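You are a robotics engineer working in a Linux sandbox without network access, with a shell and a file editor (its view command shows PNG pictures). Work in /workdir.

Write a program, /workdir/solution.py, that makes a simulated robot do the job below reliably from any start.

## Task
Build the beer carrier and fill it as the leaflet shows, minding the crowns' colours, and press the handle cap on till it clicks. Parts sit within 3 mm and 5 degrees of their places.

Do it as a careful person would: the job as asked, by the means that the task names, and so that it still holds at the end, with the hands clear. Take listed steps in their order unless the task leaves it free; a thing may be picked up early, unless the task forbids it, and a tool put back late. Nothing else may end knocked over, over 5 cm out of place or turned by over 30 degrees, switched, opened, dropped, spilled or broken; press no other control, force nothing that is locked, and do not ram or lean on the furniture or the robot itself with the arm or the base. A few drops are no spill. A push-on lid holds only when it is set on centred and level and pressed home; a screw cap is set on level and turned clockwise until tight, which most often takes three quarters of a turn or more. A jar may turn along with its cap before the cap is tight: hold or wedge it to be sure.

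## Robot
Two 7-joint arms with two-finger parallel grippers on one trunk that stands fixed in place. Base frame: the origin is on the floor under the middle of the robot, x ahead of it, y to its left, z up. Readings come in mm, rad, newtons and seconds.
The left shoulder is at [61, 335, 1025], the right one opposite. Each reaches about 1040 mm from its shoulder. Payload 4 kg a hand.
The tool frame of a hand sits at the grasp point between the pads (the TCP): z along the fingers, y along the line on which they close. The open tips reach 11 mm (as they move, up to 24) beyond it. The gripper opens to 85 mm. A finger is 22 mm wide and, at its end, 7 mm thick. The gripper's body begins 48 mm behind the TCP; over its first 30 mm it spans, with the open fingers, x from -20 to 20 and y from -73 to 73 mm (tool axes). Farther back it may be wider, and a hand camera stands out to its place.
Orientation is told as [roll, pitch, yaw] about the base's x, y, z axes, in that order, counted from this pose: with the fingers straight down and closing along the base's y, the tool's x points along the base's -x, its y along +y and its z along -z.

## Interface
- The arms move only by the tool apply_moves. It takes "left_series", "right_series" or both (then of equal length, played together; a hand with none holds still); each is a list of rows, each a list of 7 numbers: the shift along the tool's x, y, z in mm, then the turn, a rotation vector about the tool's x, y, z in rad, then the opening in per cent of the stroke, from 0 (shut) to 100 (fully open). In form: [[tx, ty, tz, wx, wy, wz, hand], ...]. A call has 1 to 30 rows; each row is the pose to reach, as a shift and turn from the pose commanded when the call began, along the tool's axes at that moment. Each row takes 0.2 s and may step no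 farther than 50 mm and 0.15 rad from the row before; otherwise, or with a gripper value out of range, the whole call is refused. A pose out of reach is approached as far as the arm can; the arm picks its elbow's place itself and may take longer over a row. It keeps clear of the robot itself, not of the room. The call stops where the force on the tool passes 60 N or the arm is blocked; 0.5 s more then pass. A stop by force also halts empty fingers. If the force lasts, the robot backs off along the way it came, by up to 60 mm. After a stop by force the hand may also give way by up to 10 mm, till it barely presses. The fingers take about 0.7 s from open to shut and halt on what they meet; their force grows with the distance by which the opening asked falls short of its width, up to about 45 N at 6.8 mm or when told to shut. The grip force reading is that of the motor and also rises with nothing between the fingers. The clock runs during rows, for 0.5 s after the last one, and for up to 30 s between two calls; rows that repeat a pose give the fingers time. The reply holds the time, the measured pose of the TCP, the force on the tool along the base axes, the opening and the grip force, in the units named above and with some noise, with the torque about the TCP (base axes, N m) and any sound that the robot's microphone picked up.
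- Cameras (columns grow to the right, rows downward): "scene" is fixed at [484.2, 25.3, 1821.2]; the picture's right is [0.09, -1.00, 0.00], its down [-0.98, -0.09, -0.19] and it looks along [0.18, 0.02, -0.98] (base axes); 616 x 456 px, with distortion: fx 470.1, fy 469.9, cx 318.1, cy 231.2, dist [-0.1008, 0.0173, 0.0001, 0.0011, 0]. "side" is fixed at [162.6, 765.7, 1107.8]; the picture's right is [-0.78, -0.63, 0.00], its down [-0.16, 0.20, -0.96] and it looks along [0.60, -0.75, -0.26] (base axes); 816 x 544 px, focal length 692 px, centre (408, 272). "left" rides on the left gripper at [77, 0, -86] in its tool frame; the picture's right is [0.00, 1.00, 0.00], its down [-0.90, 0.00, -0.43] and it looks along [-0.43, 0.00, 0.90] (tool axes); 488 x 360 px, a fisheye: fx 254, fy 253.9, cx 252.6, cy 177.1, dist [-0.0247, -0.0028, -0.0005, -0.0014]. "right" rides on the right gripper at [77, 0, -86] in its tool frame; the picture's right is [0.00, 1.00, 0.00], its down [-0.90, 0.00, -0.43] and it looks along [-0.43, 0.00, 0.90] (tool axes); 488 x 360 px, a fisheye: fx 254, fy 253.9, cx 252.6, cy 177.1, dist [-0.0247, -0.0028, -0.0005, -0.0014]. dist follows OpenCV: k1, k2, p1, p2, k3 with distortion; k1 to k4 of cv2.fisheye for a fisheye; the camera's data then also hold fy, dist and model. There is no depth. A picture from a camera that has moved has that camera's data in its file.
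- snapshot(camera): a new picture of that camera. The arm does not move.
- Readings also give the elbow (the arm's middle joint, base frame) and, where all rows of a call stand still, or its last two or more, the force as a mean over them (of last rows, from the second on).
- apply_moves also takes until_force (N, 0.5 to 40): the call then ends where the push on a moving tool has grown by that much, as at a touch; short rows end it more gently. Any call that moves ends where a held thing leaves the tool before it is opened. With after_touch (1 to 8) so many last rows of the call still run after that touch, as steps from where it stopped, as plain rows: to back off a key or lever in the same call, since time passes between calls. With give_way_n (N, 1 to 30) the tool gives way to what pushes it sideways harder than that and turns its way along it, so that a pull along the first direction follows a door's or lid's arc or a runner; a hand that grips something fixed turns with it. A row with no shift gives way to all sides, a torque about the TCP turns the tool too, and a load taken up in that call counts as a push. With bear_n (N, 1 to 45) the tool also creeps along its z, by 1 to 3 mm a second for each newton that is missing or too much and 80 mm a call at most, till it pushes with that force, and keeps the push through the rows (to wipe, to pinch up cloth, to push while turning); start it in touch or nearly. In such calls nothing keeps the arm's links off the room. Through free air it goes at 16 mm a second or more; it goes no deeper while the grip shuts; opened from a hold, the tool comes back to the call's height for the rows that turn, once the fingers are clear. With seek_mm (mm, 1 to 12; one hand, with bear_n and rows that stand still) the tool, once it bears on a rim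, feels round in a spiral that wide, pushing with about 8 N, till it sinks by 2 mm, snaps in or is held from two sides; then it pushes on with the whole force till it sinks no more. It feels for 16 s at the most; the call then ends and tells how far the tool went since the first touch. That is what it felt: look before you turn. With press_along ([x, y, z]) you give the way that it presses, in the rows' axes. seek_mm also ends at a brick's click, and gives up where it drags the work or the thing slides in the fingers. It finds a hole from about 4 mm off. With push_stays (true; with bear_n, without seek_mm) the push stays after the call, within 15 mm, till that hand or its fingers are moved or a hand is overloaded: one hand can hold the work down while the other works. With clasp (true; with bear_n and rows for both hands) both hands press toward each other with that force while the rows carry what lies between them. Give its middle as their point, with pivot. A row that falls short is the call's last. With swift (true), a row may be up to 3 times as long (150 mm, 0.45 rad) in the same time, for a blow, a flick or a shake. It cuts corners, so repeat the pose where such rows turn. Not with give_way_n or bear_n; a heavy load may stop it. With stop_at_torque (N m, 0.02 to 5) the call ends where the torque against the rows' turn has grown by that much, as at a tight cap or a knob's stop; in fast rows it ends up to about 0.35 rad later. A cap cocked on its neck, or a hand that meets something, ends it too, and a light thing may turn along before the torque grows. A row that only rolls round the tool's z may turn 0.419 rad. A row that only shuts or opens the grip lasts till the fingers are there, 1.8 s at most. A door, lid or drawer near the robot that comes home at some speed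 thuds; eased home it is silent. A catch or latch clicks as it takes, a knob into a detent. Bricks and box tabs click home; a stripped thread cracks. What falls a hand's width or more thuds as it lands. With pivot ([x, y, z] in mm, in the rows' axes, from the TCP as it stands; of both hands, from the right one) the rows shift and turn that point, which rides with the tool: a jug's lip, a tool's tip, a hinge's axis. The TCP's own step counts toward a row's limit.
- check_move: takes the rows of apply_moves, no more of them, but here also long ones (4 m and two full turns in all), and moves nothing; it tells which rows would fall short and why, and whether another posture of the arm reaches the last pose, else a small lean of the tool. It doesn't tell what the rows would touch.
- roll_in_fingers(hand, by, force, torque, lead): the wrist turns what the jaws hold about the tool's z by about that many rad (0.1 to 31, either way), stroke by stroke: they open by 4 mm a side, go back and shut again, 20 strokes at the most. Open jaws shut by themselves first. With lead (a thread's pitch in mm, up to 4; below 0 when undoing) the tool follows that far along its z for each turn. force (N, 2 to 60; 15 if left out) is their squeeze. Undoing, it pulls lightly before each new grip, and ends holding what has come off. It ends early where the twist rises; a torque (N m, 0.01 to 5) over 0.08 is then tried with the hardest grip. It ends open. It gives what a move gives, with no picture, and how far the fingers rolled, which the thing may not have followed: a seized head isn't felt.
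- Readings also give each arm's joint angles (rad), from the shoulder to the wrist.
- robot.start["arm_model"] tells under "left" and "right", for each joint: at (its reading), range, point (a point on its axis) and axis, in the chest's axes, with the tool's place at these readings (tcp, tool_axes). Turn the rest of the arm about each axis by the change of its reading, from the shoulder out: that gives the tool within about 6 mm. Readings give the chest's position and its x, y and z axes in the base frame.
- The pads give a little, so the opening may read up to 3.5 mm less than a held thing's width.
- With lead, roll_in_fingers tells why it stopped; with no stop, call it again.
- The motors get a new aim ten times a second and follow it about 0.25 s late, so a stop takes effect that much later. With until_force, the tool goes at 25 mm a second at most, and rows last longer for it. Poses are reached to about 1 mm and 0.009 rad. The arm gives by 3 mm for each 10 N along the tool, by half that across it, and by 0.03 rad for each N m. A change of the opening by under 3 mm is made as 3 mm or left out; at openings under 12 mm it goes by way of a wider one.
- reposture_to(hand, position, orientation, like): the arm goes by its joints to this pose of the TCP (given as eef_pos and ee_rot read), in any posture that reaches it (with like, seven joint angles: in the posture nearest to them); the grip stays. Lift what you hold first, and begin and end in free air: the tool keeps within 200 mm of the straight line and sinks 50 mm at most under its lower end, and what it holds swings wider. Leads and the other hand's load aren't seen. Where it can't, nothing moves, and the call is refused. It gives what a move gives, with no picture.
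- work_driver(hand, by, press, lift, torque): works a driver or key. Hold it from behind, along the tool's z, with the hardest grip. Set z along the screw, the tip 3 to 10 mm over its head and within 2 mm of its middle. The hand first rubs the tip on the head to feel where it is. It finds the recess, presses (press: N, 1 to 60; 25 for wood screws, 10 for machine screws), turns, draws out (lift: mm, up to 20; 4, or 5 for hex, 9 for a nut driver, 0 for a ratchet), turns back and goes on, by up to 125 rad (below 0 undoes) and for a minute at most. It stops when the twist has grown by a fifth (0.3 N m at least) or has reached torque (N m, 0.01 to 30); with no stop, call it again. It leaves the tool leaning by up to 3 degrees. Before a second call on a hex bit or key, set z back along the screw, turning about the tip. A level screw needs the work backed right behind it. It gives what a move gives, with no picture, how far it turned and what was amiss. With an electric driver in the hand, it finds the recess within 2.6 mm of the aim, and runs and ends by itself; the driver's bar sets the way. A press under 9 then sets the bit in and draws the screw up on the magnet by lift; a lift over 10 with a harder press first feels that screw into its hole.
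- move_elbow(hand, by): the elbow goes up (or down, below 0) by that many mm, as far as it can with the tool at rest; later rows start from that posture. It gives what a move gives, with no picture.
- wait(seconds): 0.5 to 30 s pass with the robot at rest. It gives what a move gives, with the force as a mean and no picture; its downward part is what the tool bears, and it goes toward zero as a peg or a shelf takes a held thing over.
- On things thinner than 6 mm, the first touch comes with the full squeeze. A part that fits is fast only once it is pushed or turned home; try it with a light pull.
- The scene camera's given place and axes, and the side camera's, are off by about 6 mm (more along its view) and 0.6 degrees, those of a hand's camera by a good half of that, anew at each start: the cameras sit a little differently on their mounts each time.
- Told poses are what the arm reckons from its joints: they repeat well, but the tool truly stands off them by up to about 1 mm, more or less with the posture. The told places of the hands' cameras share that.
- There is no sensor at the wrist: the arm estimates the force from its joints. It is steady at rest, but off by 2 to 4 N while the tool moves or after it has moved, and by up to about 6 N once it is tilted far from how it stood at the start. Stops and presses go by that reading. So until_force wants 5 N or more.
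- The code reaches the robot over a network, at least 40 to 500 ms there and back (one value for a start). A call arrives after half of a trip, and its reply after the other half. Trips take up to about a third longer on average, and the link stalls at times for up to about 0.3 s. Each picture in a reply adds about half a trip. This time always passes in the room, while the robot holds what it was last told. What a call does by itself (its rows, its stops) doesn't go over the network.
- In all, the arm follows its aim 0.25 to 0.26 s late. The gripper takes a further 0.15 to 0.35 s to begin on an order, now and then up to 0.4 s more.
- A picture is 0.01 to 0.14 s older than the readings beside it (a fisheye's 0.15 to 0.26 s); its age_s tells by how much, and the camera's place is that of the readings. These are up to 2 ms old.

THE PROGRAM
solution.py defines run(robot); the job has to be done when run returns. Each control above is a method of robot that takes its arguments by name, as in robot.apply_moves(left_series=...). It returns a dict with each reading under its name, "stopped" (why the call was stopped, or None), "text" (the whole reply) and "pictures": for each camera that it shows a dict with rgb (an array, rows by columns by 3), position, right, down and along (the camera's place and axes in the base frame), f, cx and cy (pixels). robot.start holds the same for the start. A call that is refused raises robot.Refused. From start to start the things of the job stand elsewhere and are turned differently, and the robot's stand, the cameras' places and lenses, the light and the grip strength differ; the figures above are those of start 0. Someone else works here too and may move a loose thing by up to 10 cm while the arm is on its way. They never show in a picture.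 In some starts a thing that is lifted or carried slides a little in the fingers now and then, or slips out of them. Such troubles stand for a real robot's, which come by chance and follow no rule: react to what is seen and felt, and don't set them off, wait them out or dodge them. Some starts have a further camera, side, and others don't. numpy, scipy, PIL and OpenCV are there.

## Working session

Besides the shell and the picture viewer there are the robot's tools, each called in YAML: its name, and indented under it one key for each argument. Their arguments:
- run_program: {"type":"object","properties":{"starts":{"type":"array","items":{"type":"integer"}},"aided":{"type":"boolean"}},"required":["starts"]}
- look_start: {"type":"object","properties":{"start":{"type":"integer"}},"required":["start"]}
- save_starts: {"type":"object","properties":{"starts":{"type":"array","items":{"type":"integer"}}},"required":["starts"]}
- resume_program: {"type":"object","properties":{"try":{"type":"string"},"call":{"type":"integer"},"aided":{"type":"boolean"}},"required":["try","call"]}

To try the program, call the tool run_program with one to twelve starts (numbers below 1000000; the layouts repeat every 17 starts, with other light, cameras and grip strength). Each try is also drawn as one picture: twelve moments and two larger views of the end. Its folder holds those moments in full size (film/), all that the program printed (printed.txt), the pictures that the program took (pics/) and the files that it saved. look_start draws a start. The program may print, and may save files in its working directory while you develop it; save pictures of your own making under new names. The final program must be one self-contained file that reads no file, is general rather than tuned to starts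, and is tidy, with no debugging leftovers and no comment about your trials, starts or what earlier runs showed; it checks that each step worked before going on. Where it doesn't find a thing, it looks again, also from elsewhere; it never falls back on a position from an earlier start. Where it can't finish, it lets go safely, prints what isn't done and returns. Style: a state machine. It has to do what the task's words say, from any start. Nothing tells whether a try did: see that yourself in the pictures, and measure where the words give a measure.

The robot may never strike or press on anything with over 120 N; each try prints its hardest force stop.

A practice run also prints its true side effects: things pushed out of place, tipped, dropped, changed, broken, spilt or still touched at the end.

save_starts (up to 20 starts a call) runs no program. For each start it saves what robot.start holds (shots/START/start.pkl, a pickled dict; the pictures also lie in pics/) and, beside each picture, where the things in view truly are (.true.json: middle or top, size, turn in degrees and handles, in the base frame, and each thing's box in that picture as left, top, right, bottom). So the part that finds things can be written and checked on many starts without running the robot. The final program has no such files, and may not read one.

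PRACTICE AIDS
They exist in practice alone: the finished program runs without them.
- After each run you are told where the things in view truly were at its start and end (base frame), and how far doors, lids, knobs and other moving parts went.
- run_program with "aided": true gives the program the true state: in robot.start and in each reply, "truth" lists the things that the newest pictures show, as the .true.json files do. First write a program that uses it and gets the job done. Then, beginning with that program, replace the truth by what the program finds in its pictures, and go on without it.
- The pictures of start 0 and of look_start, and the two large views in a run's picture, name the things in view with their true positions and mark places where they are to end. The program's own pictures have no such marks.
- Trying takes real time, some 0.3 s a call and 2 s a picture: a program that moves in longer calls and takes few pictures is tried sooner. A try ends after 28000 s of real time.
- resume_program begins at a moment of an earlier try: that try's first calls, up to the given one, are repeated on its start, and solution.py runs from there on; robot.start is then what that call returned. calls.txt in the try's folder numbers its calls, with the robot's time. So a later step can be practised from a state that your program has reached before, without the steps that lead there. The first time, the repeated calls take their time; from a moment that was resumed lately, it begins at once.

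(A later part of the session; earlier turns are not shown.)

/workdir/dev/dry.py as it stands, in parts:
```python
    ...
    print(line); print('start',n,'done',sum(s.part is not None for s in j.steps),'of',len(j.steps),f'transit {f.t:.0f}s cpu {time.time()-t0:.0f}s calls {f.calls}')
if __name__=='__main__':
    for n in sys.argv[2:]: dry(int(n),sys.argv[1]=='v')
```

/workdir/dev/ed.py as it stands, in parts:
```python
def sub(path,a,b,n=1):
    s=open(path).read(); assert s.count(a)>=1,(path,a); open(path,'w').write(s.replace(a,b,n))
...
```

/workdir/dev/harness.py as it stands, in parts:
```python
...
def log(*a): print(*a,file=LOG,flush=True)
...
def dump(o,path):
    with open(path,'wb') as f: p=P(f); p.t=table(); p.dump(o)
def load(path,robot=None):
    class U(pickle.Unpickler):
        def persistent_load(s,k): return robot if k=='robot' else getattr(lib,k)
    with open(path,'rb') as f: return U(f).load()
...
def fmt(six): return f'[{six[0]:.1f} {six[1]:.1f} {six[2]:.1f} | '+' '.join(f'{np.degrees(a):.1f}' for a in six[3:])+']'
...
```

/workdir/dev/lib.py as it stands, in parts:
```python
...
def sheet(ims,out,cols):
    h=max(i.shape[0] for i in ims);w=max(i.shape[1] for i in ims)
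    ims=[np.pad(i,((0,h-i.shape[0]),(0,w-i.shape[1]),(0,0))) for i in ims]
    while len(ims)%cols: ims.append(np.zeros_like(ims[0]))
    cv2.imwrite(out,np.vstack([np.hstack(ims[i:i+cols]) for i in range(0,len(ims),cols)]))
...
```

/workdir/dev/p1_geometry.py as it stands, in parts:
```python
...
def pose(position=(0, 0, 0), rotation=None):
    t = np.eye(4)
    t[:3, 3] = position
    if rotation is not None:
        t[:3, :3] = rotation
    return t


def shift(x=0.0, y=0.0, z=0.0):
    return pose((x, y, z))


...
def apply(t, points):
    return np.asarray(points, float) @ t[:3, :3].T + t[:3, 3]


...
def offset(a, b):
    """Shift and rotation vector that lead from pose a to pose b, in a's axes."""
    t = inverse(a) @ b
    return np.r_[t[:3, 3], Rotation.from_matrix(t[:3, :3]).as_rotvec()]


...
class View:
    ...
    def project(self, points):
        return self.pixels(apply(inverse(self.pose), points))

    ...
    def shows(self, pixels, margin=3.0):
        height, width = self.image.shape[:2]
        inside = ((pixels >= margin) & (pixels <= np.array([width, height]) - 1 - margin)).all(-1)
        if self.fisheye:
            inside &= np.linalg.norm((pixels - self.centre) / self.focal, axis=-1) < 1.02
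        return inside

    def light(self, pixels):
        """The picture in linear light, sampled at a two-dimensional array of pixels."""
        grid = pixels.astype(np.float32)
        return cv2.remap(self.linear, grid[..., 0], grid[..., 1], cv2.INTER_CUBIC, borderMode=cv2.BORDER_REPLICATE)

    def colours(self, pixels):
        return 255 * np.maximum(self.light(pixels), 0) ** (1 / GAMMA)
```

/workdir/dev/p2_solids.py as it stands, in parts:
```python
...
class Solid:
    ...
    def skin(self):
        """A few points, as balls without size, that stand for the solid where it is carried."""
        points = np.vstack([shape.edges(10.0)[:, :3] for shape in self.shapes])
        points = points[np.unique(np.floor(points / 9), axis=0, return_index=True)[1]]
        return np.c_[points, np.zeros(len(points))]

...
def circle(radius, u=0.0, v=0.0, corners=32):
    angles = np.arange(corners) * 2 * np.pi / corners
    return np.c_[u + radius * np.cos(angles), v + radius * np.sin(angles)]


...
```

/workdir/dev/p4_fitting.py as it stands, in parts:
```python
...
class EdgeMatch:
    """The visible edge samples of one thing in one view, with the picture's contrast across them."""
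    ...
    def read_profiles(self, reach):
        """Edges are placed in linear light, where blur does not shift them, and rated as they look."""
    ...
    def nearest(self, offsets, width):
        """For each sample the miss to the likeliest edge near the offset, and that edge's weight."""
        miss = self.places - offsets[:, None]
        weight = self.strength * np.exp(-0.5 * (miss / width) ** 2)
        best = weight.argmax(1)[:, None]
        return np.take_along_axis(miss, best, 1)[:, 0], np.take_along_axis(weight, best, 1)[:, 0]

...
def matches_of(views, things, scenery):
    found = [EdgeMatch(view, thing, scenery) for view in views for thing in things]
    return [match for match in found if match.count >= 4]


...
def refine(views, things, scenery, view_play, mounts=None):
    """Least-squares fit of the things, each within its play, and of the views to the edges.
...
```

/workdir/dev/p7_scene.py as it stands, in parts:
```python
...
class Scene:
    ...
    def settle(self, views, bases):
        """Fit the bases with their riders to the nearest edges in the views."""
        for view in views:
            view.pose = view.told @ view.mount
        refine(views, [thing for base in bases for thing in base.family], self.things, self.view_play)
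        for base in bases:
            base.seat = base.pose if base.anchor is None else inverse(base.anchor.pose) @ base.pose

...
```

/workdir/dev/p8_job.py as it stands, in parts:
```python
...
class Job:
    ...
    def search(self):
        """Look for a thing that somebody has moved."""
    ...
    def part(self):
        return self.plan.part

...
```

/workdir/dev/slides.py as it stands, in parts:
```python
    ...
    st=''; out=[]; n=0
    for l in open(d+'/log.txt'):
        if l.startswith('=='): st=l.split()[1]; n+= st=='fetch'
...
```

View /workdir/v/a.png

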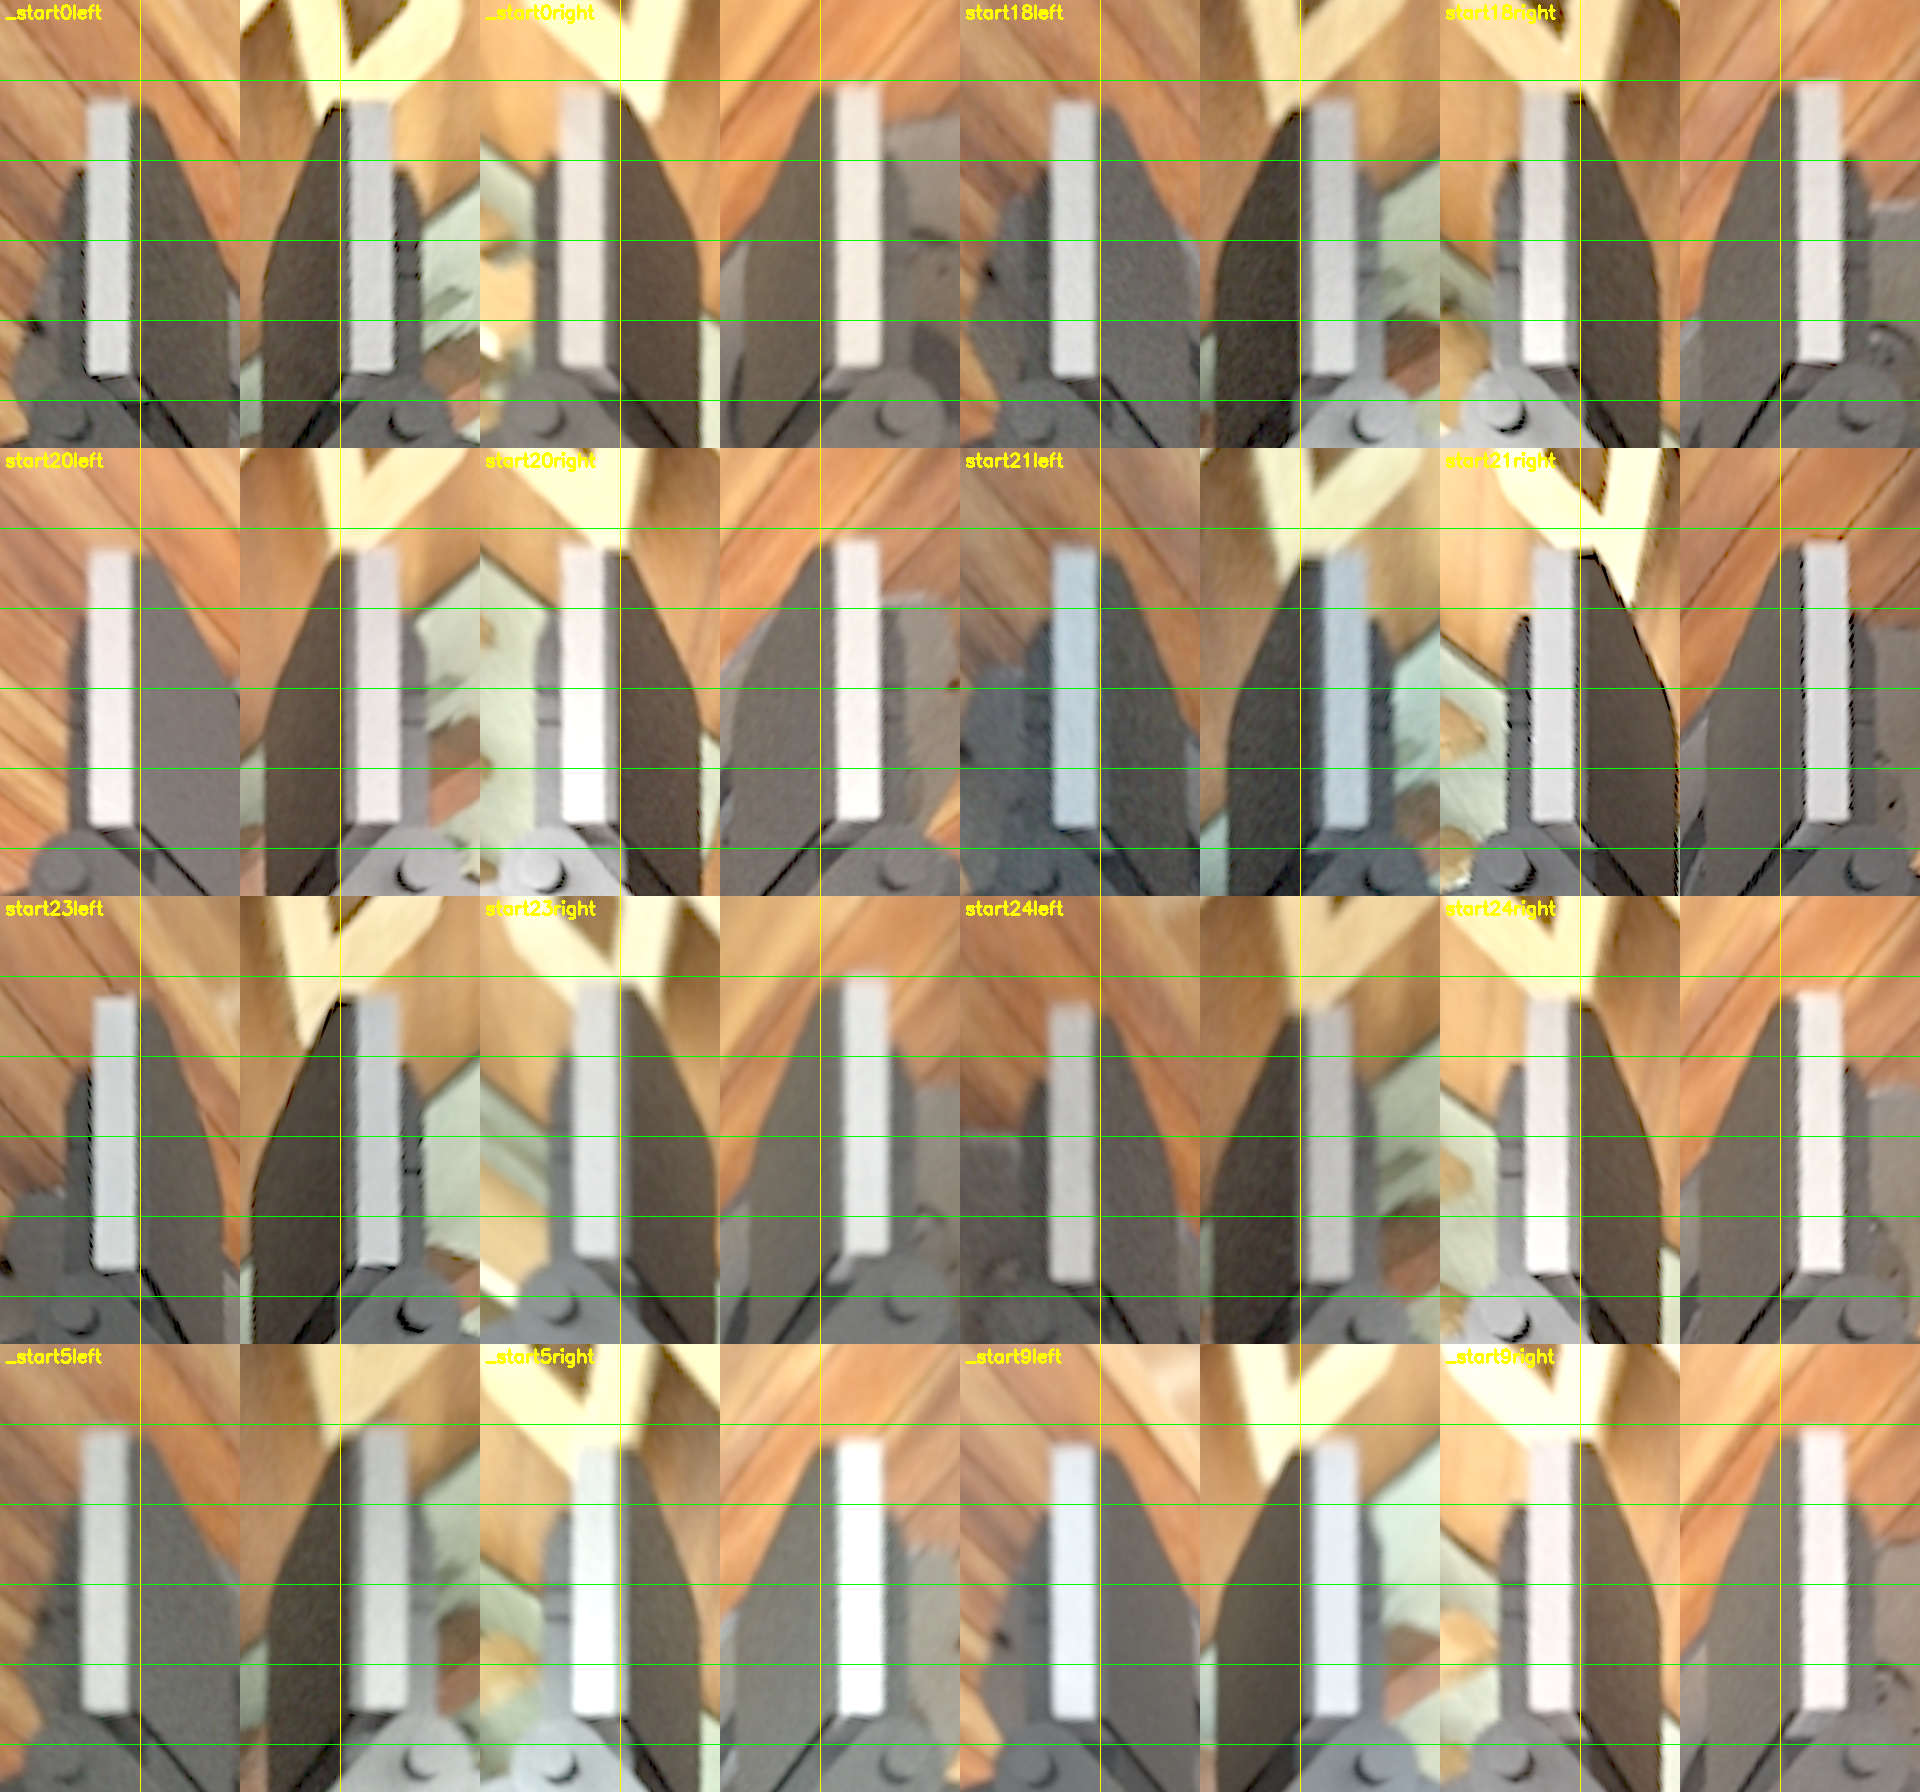

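```bash
cd /workdir; cp -r dev dev_bak_009; cd dev; cat > t12.py <<'E'
"""Score variants for in-hand hypotheses: margins of wrong candidates over the true one."""
import glob,re,sys,pickle,multiprocessing as mp
from harness import *
def cases():
    out=[]
    for d in sorted(glob.glob('/workdir/runs/00[89]*')):
        st='';first=False
        for l in open(d+'/log.txt'):
            if l.startswith('=='):
                first=st=='carry' and l.split()[1]=='align'; st=l.split()[1]
            if l.startswith('  FIT') and first and ' ; ' in l:
                out.append(d+'/fit/'+l.split()[1]+'.pkl'); first=False
    return out
def scores(views,thing,scenery):
    r=np.zeros(6)
    for m in matches_of(views,[thing],scenery):
        m.read_profiles(7); w=m.nearest(np.zeros(m.count),0.7)[1]
        r[0]+=w.sum()-.4*m.count; r[5]+=m.count
        s0=m.strength
        for j,half in((1,9),(2,6),(3,4)):
            l2=81*s0/np.maximum(1-s0,1e-6); m.strength=l2/(l2+half**2)
            w=m.nearest(np.zeros(m.count),0.7)[1]
            c=np.mean([m.nearest(np.full(m.count,o),0.7)[1] for o in(-5.5,-4.5,-3.5,-2.5,2.5,3.5,4.5,5.5)],0)
            r[j]+=(w-c-.12).sum()
        m.strength=s0
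        w=m.nearest(np.zeros(m.count),0.7)[1]
        r[4]+=((w-.2)*np.where(m.outline,1,.5)).sum()
    return r
def one(f):
    sc,views,bases,k=load(f); floor,part=bases
    sc.fit(views,[floor],(6.,)); P=part.pose; part.put(P); sc.settle(views,[part]); P0=part.pose
    true=scores(views,part,sc.things); down=np.array([0,0,-1.]); wrong=[]
    lever=np.clip(0.3*np.linalg.norm(np.diff(part.solid.box,axis=0)),30,140)
    for d in(-16,-8,0,8,16,24):
        part.put(shift(*down*d)@P)
        for place in [part.pose]+search(views,part,sc.things,(4,0,5,0,.14,0),2):
            part.put(place); sc.settle(views,[part])
            e=np.linalg.norm(apply(part.pose,part.solid.box)-apply(P0,part.solid.box),axis=1).max()
            if e>3.5: wrong.append((d,e,scores(views,part,sc.things)))
    return f,part.name,np.linalg.norm((P0-P)[:3,3]),true,wrong
if __name__=='__main__':
    with mp.Pool(2) as p: R=p.map(one,cases())
    pickle.dump(R,open('t12.pkl','wb'))
E
export OMP_NUM_THREADS=1 OPENBLAS_NUM_THREADS=1; time python3 t12.py; python3 - <<'E'
import pickle,numpy as np,collections
R=pickle.load(open('/workdir/dev/t12.pkl','rb'))
by=collections.defaultdict(list)
for f,name,mv,true,wrong in R:
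    W=np.array([w[2] for w in wrong]); by[name].append((f,true,true[:5]-W[:,:5].max(0)))
for n,L in by.items():
    M=np.array([l[2] for l in L]); print(n,len(L),'count',np.median([l[1][5] for l in L]))
    for j in range(5): print('   ',j,np.round(np.sort(M[:,j])[:7],1),'median',round(np.median(M[:,j]),1))
E
```

```text
multiprocessing.pool.RemoteTraceback: 
"""
Traceback (most recent call last):
  File "/workdir/dev/t12.py", line 31, in one
    sc.fit(views,[floor],(6.,)); P=part.pose; part.put(P); sc.settle(views,[part]); P0=part.pose
    ~~~~~~^^^^^^^^^^^^^^^^^^^^^
  File "/workdir/dev/p7_scene.py", line 72, in fit
    self.settle(views, [base])
    ~~~~~~~~~~~^^^^^^^^^^^^^^^
  File "/workdir/dev/p7_scene.py", line 55, in settle
    refine(views, [thing for base in bases for thing in base.family], self.things, self.view_play)
    ~~~~~~^^^^^^^^^^^^^^^^^^^^^^^^^^^^^^^^^^^^^^^^^^^^^^^^^^^^^^^^^^^^^^^^^^^^^^^^^^^^^^^^^^^^^^^^
  File "/workdir/dev/p4_fitting.py", line 195, in refine
    observe({view: np.eye(6)}, -slack[view], 1 / np.square(view_play))
    ~~~~~~~^^^^^^^^^^^^^^^^^^^^^^^^^^^^^^^^^^^^^^^^^^^^^^^^^^^^^^^^^^^
  File "/workdir/dev/p4_fitting.py", line 181, in observe
    normal[np.ix_(index, index)] += (matrix.T * weight) @ matrix
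                                     ~~~~~~~~~^~~~~~~~
ValueError: operands could not be broadcast together with shapes (6,6) (2,) 
"""

The above exception was the direct cause of the following exception:

Traceback (most recent call last):
  File "/workdir/dev/t12.py", line 42, in <module>
    with mp.Pool(2) as p: R=p.map(one,cases())
                            ~~~~~^^^^^^^^^^^^^
ValueError: operands could not be broadcast together with shapes (6,6) (2,) 

real	0m40.916s
user	1m13.299s
sys	0m0.341s
Traceback (most recent call last):
  File "<stdin>", line 2, in <module>
FileNotFoundError: [Errno 2] No such file or directory: '/workdir/dev/t12.pkl'
```

```bash
cd /workdir/dev; sed -i 's/floor,part=bases$/floor,part=bases; sc.view_play=VIEW_PLAY/' t12.py; export OMP_NUM_THREADS=1 OPENBLAS_NUM_THREADS=1; time python3 t12.py; cat > t12b.py <<'E'
import pickle,numpy as np,collections
R=pickle.load(open('/workdir/dev/t12.pkl','rb'))
by=collections.defaultdict(list)
for f,name,mv,true,wrong in R:
    W=np.array([w[2] for w in wrong]); by[name].append((f,true,true[:5]-W[:,:5].max(0)))
for n,L in by.items():
    M=np.array([l[2] for l in L]); print(n,len(L),'count',np.median([l[1][5] for l in L]),'worst',[L[i][0][14:-4].replace('/fit/',':') for i in np.argsort(M[:,2])[:3]])
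    for j in range(5): print('   ',j,np.round(np.sort(M[:,j])[:7],1),'median',round(np.median(M[:,j]),1))
E
python3 t12b.py
```

```text
end panel 19 count 254.0 worst ['009_start20:0099_17', '008_start0:0095_17', '008_start2:0097_17']
    0 [16.1 25.3 25.6 25.9 37.9 38.  38.4] median 41.7
    1 [17.9 20.9 24.1 26.5 31.9 36.6 36.9] median 45.7
    2 [16.9 19.7 23.9 26.  32.1 34.8 35.5] median 44.2
    3 [15.8 18.1 23.7 24.4 30.6 32.  33.2] median 41.4
    4 [12.9 15.5 16.2 19.  23.3 25.  26.2] median 27.8
peg 42 count 58.0 worst ['009_start21:0202_29', '008_start0:0124_20', '009_start24:0206_29']
    0 [-8.3 -6.8 -4.5 -3.  -1.7 -1.7 -1. ] median 6.2
    1 [-8.3 -7.4 -6.5 -2.9 -1.4 -1.  -0.2] median 6.4
    2 [-8.9 -7.4 -4.5 -3.2 -1.5  0.1  0.3] median 6.7
    3 [-9.1 -7.5 -3.1 -2.5 -1.3 -0.9  0.5] median 6.1
    4 [-6.9 -5.5 -4.  -2.4 -1.7 -1.3 -1.2] median 3.7
side rail 9 count 241.0 worst ['008_start2:0281_38', '009_start5:0304_41', '009_start5:0280_38']
    0 [ 5.4 10.1 34.5 43.5 80.1 90.9 92.8] median 80.1
    1 [ 7.   9.2 39.6 49.4 73.9 85.6 93.9] median 73.9
    2 [ 3.2  8.7 41.1 47.2 72.4 88.2 91.6] median 72.4
    3 [ 0.9  8.5 42.4 46.  70.8 88.8 89.4] median 70.8
    4 [ 3.4  7.7 32.3 40.3 70.3 74.7 80.7] median 70.3
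cross divider 8 count 189.0 worst ['008_start2:0332_44', '008_start0:0357_46', '009_start21:0358_47']
    0 [ 2.5  4.2 13.2 13.3 19.7 21.7 25. ] median 16.5
    1 [-14.2   4.    6.8  15.6  18.   18.4  19.4] median 16.8
    2 [-13.2   4.1   7.3  15.   18.   20.3  20.4] median 16.5
    3 [-13.    4.2   7.2  13.7  17.8  20.6  21. ] median 15.7
    4 [ 2.   3.6 14.6 15.6 16.2 18.6 23.6] median 15.9
long divider 4 count 214.5 worst ['008_start2:0384_50', '009_start5:0400_53', '009_start21:0384_50']
    0 [43.5 59.7 62.6 70.4] median 61.1
    1 [37.9 65.2 68.8 70.8] median 67.0
    2 [39.4 69.8 71.2 72.2] median 70.5
    3 [40.5 70.7 72.8 73.9] median 71.7
    4 [32.3 53.4 56.4 58.4] median 54.9
bottle 13 count 119.0 worst ['009_start21:0439_58', '008_start2:0543_74', '008_start2:0517_70']
    0 [-11.2   1.1   1.1   2.6   3.7   4.8   5.6] median 5.6
    1 [-8.8  1.5  1.5  2.3  2.3  4.6  5.3] median 5.3
    2 [-11.3   1.3   1.5   2.4   2.4   4.4   5.6] median 5.6
    3 [-13.1   1.2   1.4   2.3   2.6   4.4   5.7] median 5.7
    4 [-6.7  1.4  3.5  3.9  4.4  6.1  6.6] median 6.6
handle 1 count 272.0 worst ['008_start2:0574_78']
    0 [24.3] median 24.3
    1 [24.9] median 24.9
    2 [25.3] median 25.3
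    3 [25.2] median 25.2
    4 [19.2] median 19.2
cap 1 count 20.0 worst ['008_start2:0596_81']
    0 [11.] median 11.0
    1 [10.7] median 10.7
    2 [9.9] median 9.9
    3 [9.2] median 9.2
    4 [8.8] median 8.8
real	1m4.086s
user	2m0.251s
sys	0m0.425s
```

```bash
cd /workdir/dev; cat > fn.py <<'E'
"""python3 fn.py run:tag... : draw the held part where it was expected (floor fitted), brightened"""
import sys,glob
from harness import *
ims=[]
for a in sys.argv[1:]:
    run,tag=a.split(':')
    f=sorted(glob.glob(f'/workdir/runs/{run}/fit/{int(tag):04d}_*.pkl'))[0]
    sc,views,bases,k=load(f); sc.view_play=VIEW_PLAY; b=bases[-1]; P=b.pose
    if len(bases)>1: sc.fit(views,bases[:1],(6.,))
    for v in views:
        px=v.project(apply(b.pose,b.solid.skin[:,:3])); px=px[v.shows(px)]
        if not len(px): continue
        c=(px.min(0)+px.max(0))/2; r=max((px.max(0)-px.min(0)).max()/2+15,35); s=480/(2*r)
        g=np.stack(np.meshgrid(np.arange(480),np.arange(480)),-1); im=v.colours((g-240)/s+c)
        im=np.clip((im/np.percentile(im,97))**.6*255,0,255).astype(np.uint8)[...,::-1].copy()
        m=EdgeMatch(v,b,sc.things)
        for p in m.pixels: cv2.circle(im,tuple(np.round((p-c)*s+240).astype(int).tolist()),2,(0,255,0),-1)
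        cv2.putText(im,f'{a[4:]} {v.name}',(5,18),0,.6,(0,255,255),2); ims.append(im)
sheet(ims,'/workdir/v/a.png',4)
E
python3 fn.py 009_start21:202 008_start0:124 009_start24:206 009_start21:147 009_start9:148 009_start21:439
```

```text
(no output)
```

View /workdir/v/a.png

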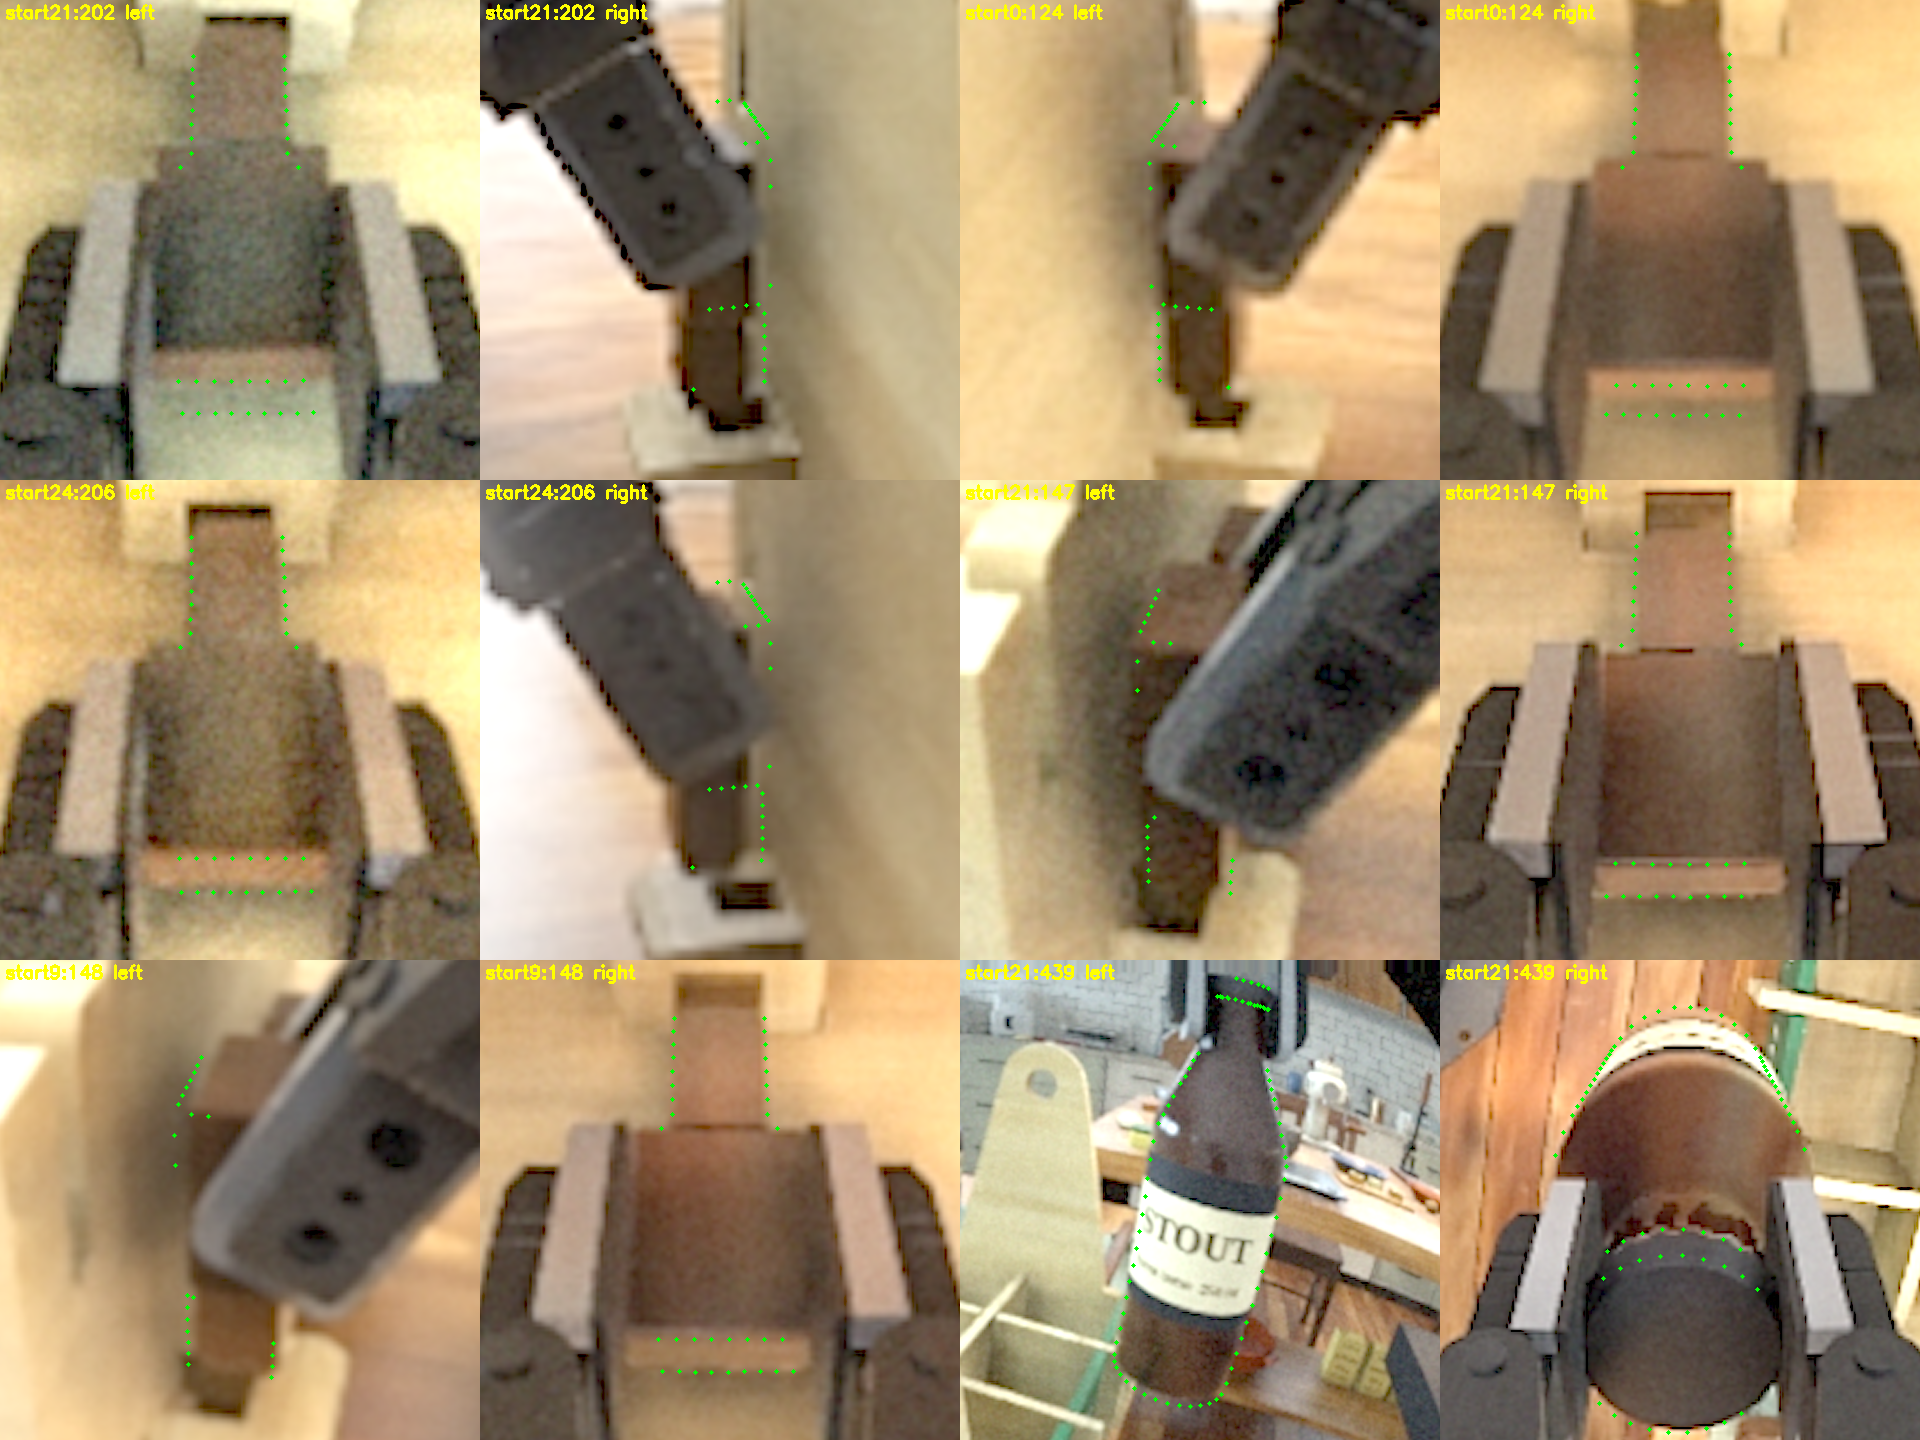

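```bash
cd /workdir/dev; cat > t13.py <<'E'
"""Bundle adjustment over many views of a run; where do the finger strips lie then?"""
import glob,sys,multiprocessing as mp,lib
from harness import *
def strips(v,mount,name):
    hand=v.hands[name=='right'].pose; v.pose=v.told@mount; out=[]
    y,z=np.meshgrid(np.arange(40,54,.1),np.arange(16,-34,-.1))
    for s in(-1,1):
        im=v.light(v.project(apply(hand,np.stack([np.full_like(y,11.),s*y,z],-1)))).mean(-1)
        p=im[200:350].mean(0); d=np.gradient(cv2.GaussianBlur(p[None],(0,0),3)[0]); a,b=d.argmax(),d.argmin()
        q=im[:,a+12:b-12].mean(1); e=np.gradient(cv2.GaussianBlur(q[None],(0,0),3)[0])
        out.append((s*(40+(a+b)/20),16-(e[350:].argmin()+350)/10))
    (y0,z0),(y1,z1)=out
    return np.round([(y0+y1)/2,(y1-y0)/2,(z0+z1)/2],1)
def one(run):
    fs=sorted(glob.glob(run+'/fit/*.pkl')); data=[load(f) for f in fs[:32]]
    ck=sorted(glob.glob(run+'/ck/*.pkl')); sc=data[11][0]; views=[];seen={}
    names=lambda s:[s.floor,s.rack,s.mat]+s.parts
    for i,(s,vs,b,k) in enumerate(data[2:],2):
        for v in vs:
            v.scenery=s.things
            v.use=[t for t,u in zip(names(sc),names(s)) if (t is sc.floor and i<11) or t in(sc.rack,sc.mat) or (u.anchor in(s.rack,s.mat) and t.anchor is not None)]
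            v.block=[u for t,u in zip(names(sc),names(s)) if t not in v.use]
            v.mount=sc.rig.mounts[v.name]; v.pose=v.told@v.mount; views.append(v)
    lib.matches_of=lambda vs,ts,scn:[m for m in(EdgeMatch(v,t,v.use+v.block) for v in vs for t in v.use) if m.count>=4]
    old={n:m.copy() for n,m in sc.rig.mounts.items()}; z0=[t.pose[2,3] for t in(sc.floor,sc.rack,sc.mat)]
    for t in(sc.floor,sc.rack,sc.mat): t.play=np.array((20,20,2,.003,.003,.2))
    for _ in range(2): refine(views,sc.things,sc.things,(.6,.6,.6,.0015,.0015,.0015),sc.rig.mounts)
    out=run[-11:]+' z '+str(np.round(z0,1))+str(np.round([t.pose[2,3] for t in(sc.floor,sc.rack,sc.mat)],1))
    for n in old:
        v=next(v for v in views if v.name==n)
        out+=f'\n   {n:5} change {fmt(offset(old[n],sc.rig.mounts[n]))} strips {strips(v,old[n],n)} -> {strips(v,sc.rig.mounts[n],n)}'
    return out
if __name__=='__main__':
    with mp.Pool(2) as p: print('\n'.join(p.map(one,[r for r in sorted(glob.glob('/workdir/runs/009_*')) if '23' not in r],1)))
E
export OMP_NUM_THREADS=1 OPENBLAS_NUM_THREADS=1; time python3 t13.py
```

```text
/009_start0 z [739.6 739.1 739.7][740.5 740.3 741.1]
   left  change [0.0 0.0 -1.5 | 0.0 0.0 0.2] strips [  0.   46.4 -26.4] -> [ -0.1  46.8 -27. ]
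   right change [0.0 0.3 -1.2 | 0.0 0.1 0.2] strips [  0.   47.2 -25.6] -> [  0.1  47.4 -26.4]
009_start18 z [739.4 739.4 739.3][740.1 740.2 740.5]
   left  change [-0.2 -0.2 -1.1 | 0.0 0.0 0.1] strips [  0.5  46.2 -26.6] -> [  0.2  46.7 -26.9]
   right change [-0.2 0.3 -0.7 | 0.0 0.1 0.1] strips [  0.2  47.2 -25. ] -> [  0.   47.3 -25.6]
009_start20 z [740.3 740.2 739.9][741.1 740.9 741.1]
   left  change [-0.2 0.4 -1.2 | 0.0 0.1 0.2] strips [  0.6  46.7 -26.8] -> [  0.3  46.8 -27.8]
   right change [-0.1 0.5 -1.2 | -0.0 0.1 0.2] strips [  0.1  47.1 -26.4] -> [ -0.1  47.2 -27.7]
009_start21 z [740.3 740.3 739.7][740.4 740.5 740.1]
   left  change [-0.9 0.1 -0.5 | 0.1 -0.0 0.1] strips [  1.4  46.8 -27. ] -> [  0.3  47.  -27.2]
   right change [-1.0 0.5 -0.2 | -0.0 0.1 0.2] strips [  1.2  47.1 -26.4] -> [  0.2  46.8 -27.2]
009_start24 z [740.1 739.9 739.6][740.4 740.5 740.5]
   left  change [-0.3 0.7 -0.2 | 0.1 0.0 0.1] strips [  0.1  46.1 -27.8] -> [ -0.1  45.8 -28.6]
   right change [-1.0 0.5 -0.8 | 0.1 0.1 0.1] strips [  0.5  47.1 -26.7] -> [ -0.5  47.1 -27.6]
/009_start5 z [739.6 740.  738.8][739.8 740.4 739.3]
   left  change [-0.4 0.5 -0.4 | 0.1 0.1 0.1] strips [  0.7  47.5 -25.5] -> [  0.3  47.4 -26.1]
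   right change [-0.7 0.2 -0.2 | 0.0 0.1 0.1] strips [  0.9  46.6 -26. ] -> [  0.3  46.6 -26.3]
/009_start9 z [739.8 739.4 739.4][740.9 740.4 741.2]
   left  change [-0.3 -0.5 -1.3 | 0.0 0.1 0.2] strips [  0.6  46.3 -26.3] -> [  0.3  47.1 -26.4]
   right change [-0.3 -0.2 -1.2 | -0.0 0.1 0.2] strips [  0.9  47.1 -25.5] -> [  0.6  47.5 -26. ]
real	0m51.953s
user	1m31.079s
sys	0m0.637s
```

```bash
cd /workdir/dev; python3 - <<'E'
from ed import *
sub('t13.py',"out.append((s*(40+(a+b)/20),16-(e[350:].argmin()+350)/10))\n    (y0,z0),(y1,z1)=out\n    return np.round([(y0+y1)/2,(y1-y0)/2,(z0+z1)/2],1)",
"out.append((s*(40+(a+b)/20),16-(e[350:].argmin()+350)/10,(b-a)/10,(e[350:].argmin()+350-e[:150].argmax())/10))\n    (y0,z0,w0,l0),(y1,z1,w1,l1)=out\n    return np.round([(y0+y1)/2,(y1-y0)/2,(z0+z1)/2,(w0+w1)/2,l0,l1],1)")
sub('t13.py',"change {fmt(offset(old[n],sc.rig.mounts[n]))} strips {strips(v,old[n],n)} -> ","gap {sc.rig.reading[n+\"_finger_gap\"]} ")
E
export OMP_NUM_THREADS=1 OPENBLAS_NUM_THREADS=1; python3 t13.py | grep -v " z "; sed -n 1,135p p2_solids.py; cat lib.py p0_head.py ed.py
```

```text
   left  gap 22.1 [ -0.1  46.8 -27.    4.9  34.   40.7]
   right gap 85.1 [  0.1  47.4 -26.4   5.   35.   34.8]
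   left  gap 22.5 [  0.2  46.7 -26.9   4.9  34.1  34.1]
   right gap 85.2 [  0.   47.3 -25.6   5.   41.2  34.7]
   left  gap 21.6 [  0.3  46.8 -27.8   4.9  34.1  43.3]
   right gap 85.3 [ -0.1  47.2 -27.7   5.   34.2  34.5]
   left  gap 22.1 [  0.3  47.  -27.2   5.   34.2  33. ]
   right gap 85.3 [  0.2  46.8 -27.2   4.9  42.6  34.1]
   left  gap 22.0 [ -0.1  45.8 -28.6   4.8  33.8  44.2]
   right gap 85.2 [ -0.5  47.1 -27.6   5.   42.5  34.5]
   left  gap 21.6 [  0.3  47.4 -26.1   5.   34.7  35.2]
   right gap 85.1 [  0.3  46.6 -26.3   5.   39.1  33.7]
   left  gap 22.4 [  0.3  47.1 -26.4   5.   34.2  34.6]
   right gap 85.2 [  0.6  47.5 -26.    5.1  40.8  35. ]
# ----------------------------------------------------------------------------
# Solids: every thing is a union of extruded or turned outlines
# ----------------------------------------------------------------------------

ALONG_Z = np.eye(3)
ALONG_Y = np.array([[1.0, 0, 0], [0, 0, -1], [0, 1, 0]])
ALONG_X = np.array([[0.0, 0, 1], [1, 0, 0], [0, 1, 0]])


class Outline:
    """A flat shape with holes."""

    def __init__(self, border, holes=()):
        self.rings = [self.wound(border, 1)] + [self.wound(hole, -1) for hole in holes]
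        self.starts = np.vstack(self.rings)
        self.sides = np.vstack([np.roll(ring, -1, 0) - ring for ring in self.rings])

    @staticmethod
    def wound(ring, sense):
        ring = np.array(ring, float)
        following = np.roll(ring, -1, 0)
        area = np.sum(ring[:, 0] * following[:, 1] - ring[:, 1] * following[:, 0])
        return ring if area * sense > 0 else ring[::-1]

    def encloses(self, flat):
        rel = flat[:, None] - self.starts
        spans = (rel[..., 1] < 0) != (rel[..., 1] < self.sides[:, 1])
        left = (self.sides[:, 0] * rel[..., 1] - self.sides[:, 1] * rel[..., 0]) * self.sides[:, 1] > 0
        return (spans & left).sum(1) % 2 == 1

    def distance(self, flat):
        """Signed distance of points, below zero inside."""
        rel = flat[:, None] - self.starts
        along = np.clip((rel * self.sides).sum(-1) / (self.sides ** 2).sum(-1), 0, 1)
        gap = np.linalg.norm(rel - along[..., None] * self.sides, axis=-1).min(1)
        return np.where(self.encloses(flat), -gap, gap)

    def meets(self, first, way):
        """Which of the segments touch the shape."""
        rel = self.starts - first[:, None]
        det = way[:, None, 0] * self.sides[:, 1] - way[:, None, 1] * self.sides[:, 0]
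        det[np.abs(det) < 1e-9] = 1e-9
        on_way = (rel[..., 0] * self.sides[:, 1] - rel[..., 1] * self.sides[:, 0]) / det
        on_side = (rel[..., 0] * way[:, None, 1] - rel[..., 1] * way[:, None, 0]) / det
        crosses = ((on_way > 0) & (on_way < 1) & (on_side >= 0) & (on_side <= 1)).any(1)
        return crosses | self.encloses(first + way / 2)


def edge_samples(a, b, first, second, sharp, spacing):
    """Rows of point, direction, both faces' normals and whether the edge is sharp."""
    length = np.linalg.norm(b - a)
    trim = 1.0 if length > 6 else 0.0
    count = int(max(1, round((length - 2 * trim) / (spacing if length > 25 else spacing / 2))))
    steps = trim + (np.arange(count) + 0.5) * (length - 2 * trim) / count
    return np.c_[a + np.outer(steps, (b - a) / length), np.tile(np.r_[(b - a) / length, first, second, sharp], (count, 1))]


def through_box(box, points, eye):
    """The sight lines from the points to the eye, and at which shares of them they enter and leave the box."""
    ray = eye - points
    ray[np.abs(ray) < 1e-6] = 1e-6
    limits = (box[:, None] - points) / ray
    return ray, np.maximum(limits.min(0).max(1), 0), np.minimum(limits.max(0).min(1), 1)


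class Shape:
    """Part of a solid; its axes map its own (u, v, depth) to the solid's."""

    def blocks(self, points, eye):
        """Which sight lines from the points to the eye pass through the shape."""
        local = points @ self.axes
        ray, enter, leave = through_box(self.box, local, eye @ self.axes)
        hit = leave > enter
        if hit.any():
            hit[hit] = self.meets(local[hit] + ray[hit] * enter[hit, None], ray[hit] * (leave - enter)[hit, None])
        return hit

    def edges(self, spacing):
        rows = np.vstack([edge_samples(*edge, spacing) for edge in self.lines()])
        rows[:, :12] = (rows[:, :12].reshape(-1, 3) @ self.axes.T).reshape(-1, 12)
        return rows


class Prism(Shape):
    """An outline extruded from low to high."""

    def __init__(self, border, low, high, axes=ALONG_Z, holes=()):
        self.outline, self.low, self.high, self.axes = Outline(border, holes), low, high, axes
        self.box = np.array([np.r_[self.outline.starts.min(0), low], np.r_[self.outline.starts.max(0), high]])

    def distance(self, points):
        local = points @ self.axes
        across = self.outline.distance(local[:, :2])
        deep = np.maximum(self.low - local[:, 2], local[:, 2] - self.high)
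        return np.hypot(np.maximum(across, 0), np.maximum(deep, 0)) + np.minimum(np.maximum(across, deep), 0)

    def meets(self, first, way):
        return self.outline.meets(first[:, :2], way[:, :2])

    def lines(self):
        for ring in self.outline.rings:
            sides = unit(np.roll(ring, -1, 0) - ring)
            normals = np.c_[sides[:, 1], -sides[:, 0], np.zeros(len(ring))]
            for i, corner in enumerate(ring):
                following = ring[(i + 1) % len(ring)]
                yield np.r_[corner, self.low], np.r_[following, self.low], normals[i], -UP, 1
                yield np.r_[corner, self.high], np.r_[following, self.high], normals[i], UP, 1
                yield (np.r_[corner, self.low], np.r_[corner, self.high], normals[i - 1], normals[i],
                       normals[i - 1] @ normals[i] < 0.5)


class Turned(Shape):
    """A profile of (radius, depth) from the axis round to the axis, turned about it."""

    FACETS = 32

    def __init__(self, profile, axes=ALONG_Z):
        self.profile, self.outline, self.axes = np.array(profile, float), Outline(mirrored(profile)), axes
        (_, low), (radius, high) = self.profile.min(0), self.profile.max(0)
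        self.box = np.array([[-radius, -radius, low], [radius, radius, high]])

    @staticmethod
    def flat(local):
        return np.c_[np.hypot(local[:, 0], local[:, 1]), local[:, 2]]

    def distance(self, points):
        return self.outline.distance(self.flat(points @ self.axes))

    def meets(self, first, way):
        along = first[:, None] + np.linspace(0.03, 0.97, 12)[:, None] * way[:, None]
        return self.outline.encloses(self.flat(along.reshape(-1, 3))).reshape(len(first), -1).any(1)

    def lines(self):
        sides = unit(np.diff(self.profile, axis=0))
        normals = np.c_[sides[:, 1], -sides[:, 0]]
import glob,os
_d=os.path.dirname(os.path.abspath(__file__))
for _f in sorted(glob.glob(_d+'/p[0-9]_*.py')):
    exec(compile(open(_f).read(),_f,'exec'))
import pickle,json
np.set_printoptions(precision=2,suppress=True,linewidth=170)
def toolpose(st,n): return pose(st[n+'_eef_pos'],Rotation.from_euler('xyz',st[n+'_ee_rot']).as_matrix()@TOOL_AT_REST)
def logview(d,mounts=None):
    v=View(d['cam'],d,None if mounts is None else mounts.get(d['cam']))
    v.hands=[Thing(n,gripper_solid(round(d["state"][n+"_finger_gap"])),toolpose(d['state'],n)) for n in('left','right')]
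    return v
def pngview(path,mounts=None):
    d=json.load(open(path[:-4]+'.json')); d['rgb']=cv2.imread(path)[...,::-1].copy()
    n=path[:-4].split('_')[-1]; v=View(n,d,None if mounts is None else mounts.get(n))
    if n in('left','right'):
        M=pose([77,0,-86],Rotation.from_matrix(np.array([[0,1,0],[-.9023,0,-.431],[-.431,0,.9023]]).T).as_matrix())
        v.hands=[Thing(n,gripper_solid(85,2.5),v.told@inverse(M))]
    return v
def draw(view,things,scenery,scale=2,width=.9,label=''):
    im=cv2.resize(np.clip(view.image,0,255).astype(np.uint8)[...,::-1],None,fx=scale,fy=scale,interpolation=cv2.INTER_CUBIC)
    for m in matches_of([view],things,scenery):
        m.read_profiles(4)
        miss,w=m.nearest(np.zeros(m.count),width)
        for p,ww,o in zip(m.pixels,w,m.outline):
            c=tuple(int(round(x*8)) for x in (p+.5)*scale-.5)
            cv2.circle(im,c,8,((255,0,0) if o else (255,255,0)) if ww>.25 else ((0,0,255) if o else (255,0,255)),-1,cv2.LINE_AA,3)
    cv2.putText(im,label,(5,18),0,.6,(0,255,255),2)
    return im
def sheet(ims,out,cols):
    h=max(i.shape[0] for i in ims);w=max(i.shape[1] for i in ims)
    ims=[np.pad(i,((0,h-i.shape[0]),(0,w-i.shape[1]),(0,0))) for i in ims]
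    while len(ims)%cols: ims.append(np.zeros_like(ims[0]))
    cv2.imwrite(out,np.vstack([np.hstack(ims[i:i+cols]) for i in range(0,len(ims),cols)]))
def show(t): 
    return f"{t[:3,3]} rpy {Rotation.from_matrix(t[:3,:3]).as_euler('xyz',degrees=True)}"
def ortho(view,T,xr,yr,ppm=5,grid=10,plane='xz',at=0):
    xs=np.arange(xr[0],xr[1],1/ppm); ys=np.arange(yr[1],yr[0],-1/ppm)
    X,Y=np.meshgrid(xs,ys); Z=X*0+at
    P=np.stack({'xz':[X,Z,Y],'xy':[X,Y,Z],'yz':[Z,X,Y]}[plane],-1)
    im=np.ascontiguousarray(np.clip(view.colours(view.project(apply(T,P))),0,255).astype(np.uint8)[...,::-1])
    if grid:
        for x in np.arange(np.ceil(xr[0]/grid)*grid,xr[1],grid):
            for y in np.arange(np.ceil(yr[0]/grid)*grid,yr[1],grid):
                c=(int(round((x-xr[0])*ppm)),int(round((yr[1]-y)*ppm)))
                cv2.circle(im,c,1,(255,255,0) if x*y else (0,0,255),-1)
            cv2.putText(im,str(int(x)),(int((x-xr[0])*ppm)-10,12),0,.35,(0,255,255),1)
        for y in np.arange(np.ceil(yr[0]/grid)*grid,yr[1],grid): cv2.putText(im,str(int(y)),(0,int((yr[1]-y)*ppm)+4),0,.35,(0,255,255),1)
    return im
def why(arm,ways,gap=None,spare=(),margin=2.0,top=12):
    things=arm.obstacles(spare); hand=gripper_balls(round(arm.gap if gap is None else gap)); out=[]
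    for i,(c,poses) in enumerate(ways):
        if not all(arm.kinematics.spans(t) for t in poses): out.append(f'{i}:span'); continue
        path=np.array([poses[0]]+stations(poses,12.)); b=placed(hand,path)
        r,n=min((t.clearance(b),t.name) for t in things)
        if r<margin: out.append(f'{i}:hand-{n} {r:.1f}'); continue
        qs=arm.kinematics.postures(poses[0])[0]; best=None
        for q in qs:
            p=arm.follow(q,path)
            if p is None: continue
            b=arm.balls(p,gap,path); r2,n2=min([(t.clearance(b),t.name) for t in things]+[(arm.apart(b),'other')])
            if best is None or r2>best[0]: best=(r2,n2)
        out.append(f'{i}:ik({len(qs)})' if best is None else f'{i}:OK {best[0]:.0f} {best[1]}' if best[0]>=margin else f'{i}:arm-{best[1]} {best[0]:.0f}')
    if len(out)>top: out=[o for o in out if 'OK' in o][:top]+[o for o in out if 'OK' not in o and 'span' not in o][:top]
    return ' | '.join(out)
"""Builds the beer carrier, fills it as the leaflet shows and presses the handle's cap on."""

import collections
import contextlib
import enum
import functools
import itertools
import math

import cv2
import numpy as np
from scipy.sparse.csgraph import dijkstra
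from scipy.spatial.distance import cdist
from scipy.spatial.transform import Rotation
def sub(path,a,b,n=1):
    s=open(path).read(); assert s.count(a)>=1,(path,a); open(path,'w').write(s.replace(a,b,n))
def between(path,a,b,new):
    s=open(path).read(); i=s.index(a); j=s.index(b,i) if b else len(s); open(path,'w').write(s[:i]+new+s[j:])
```

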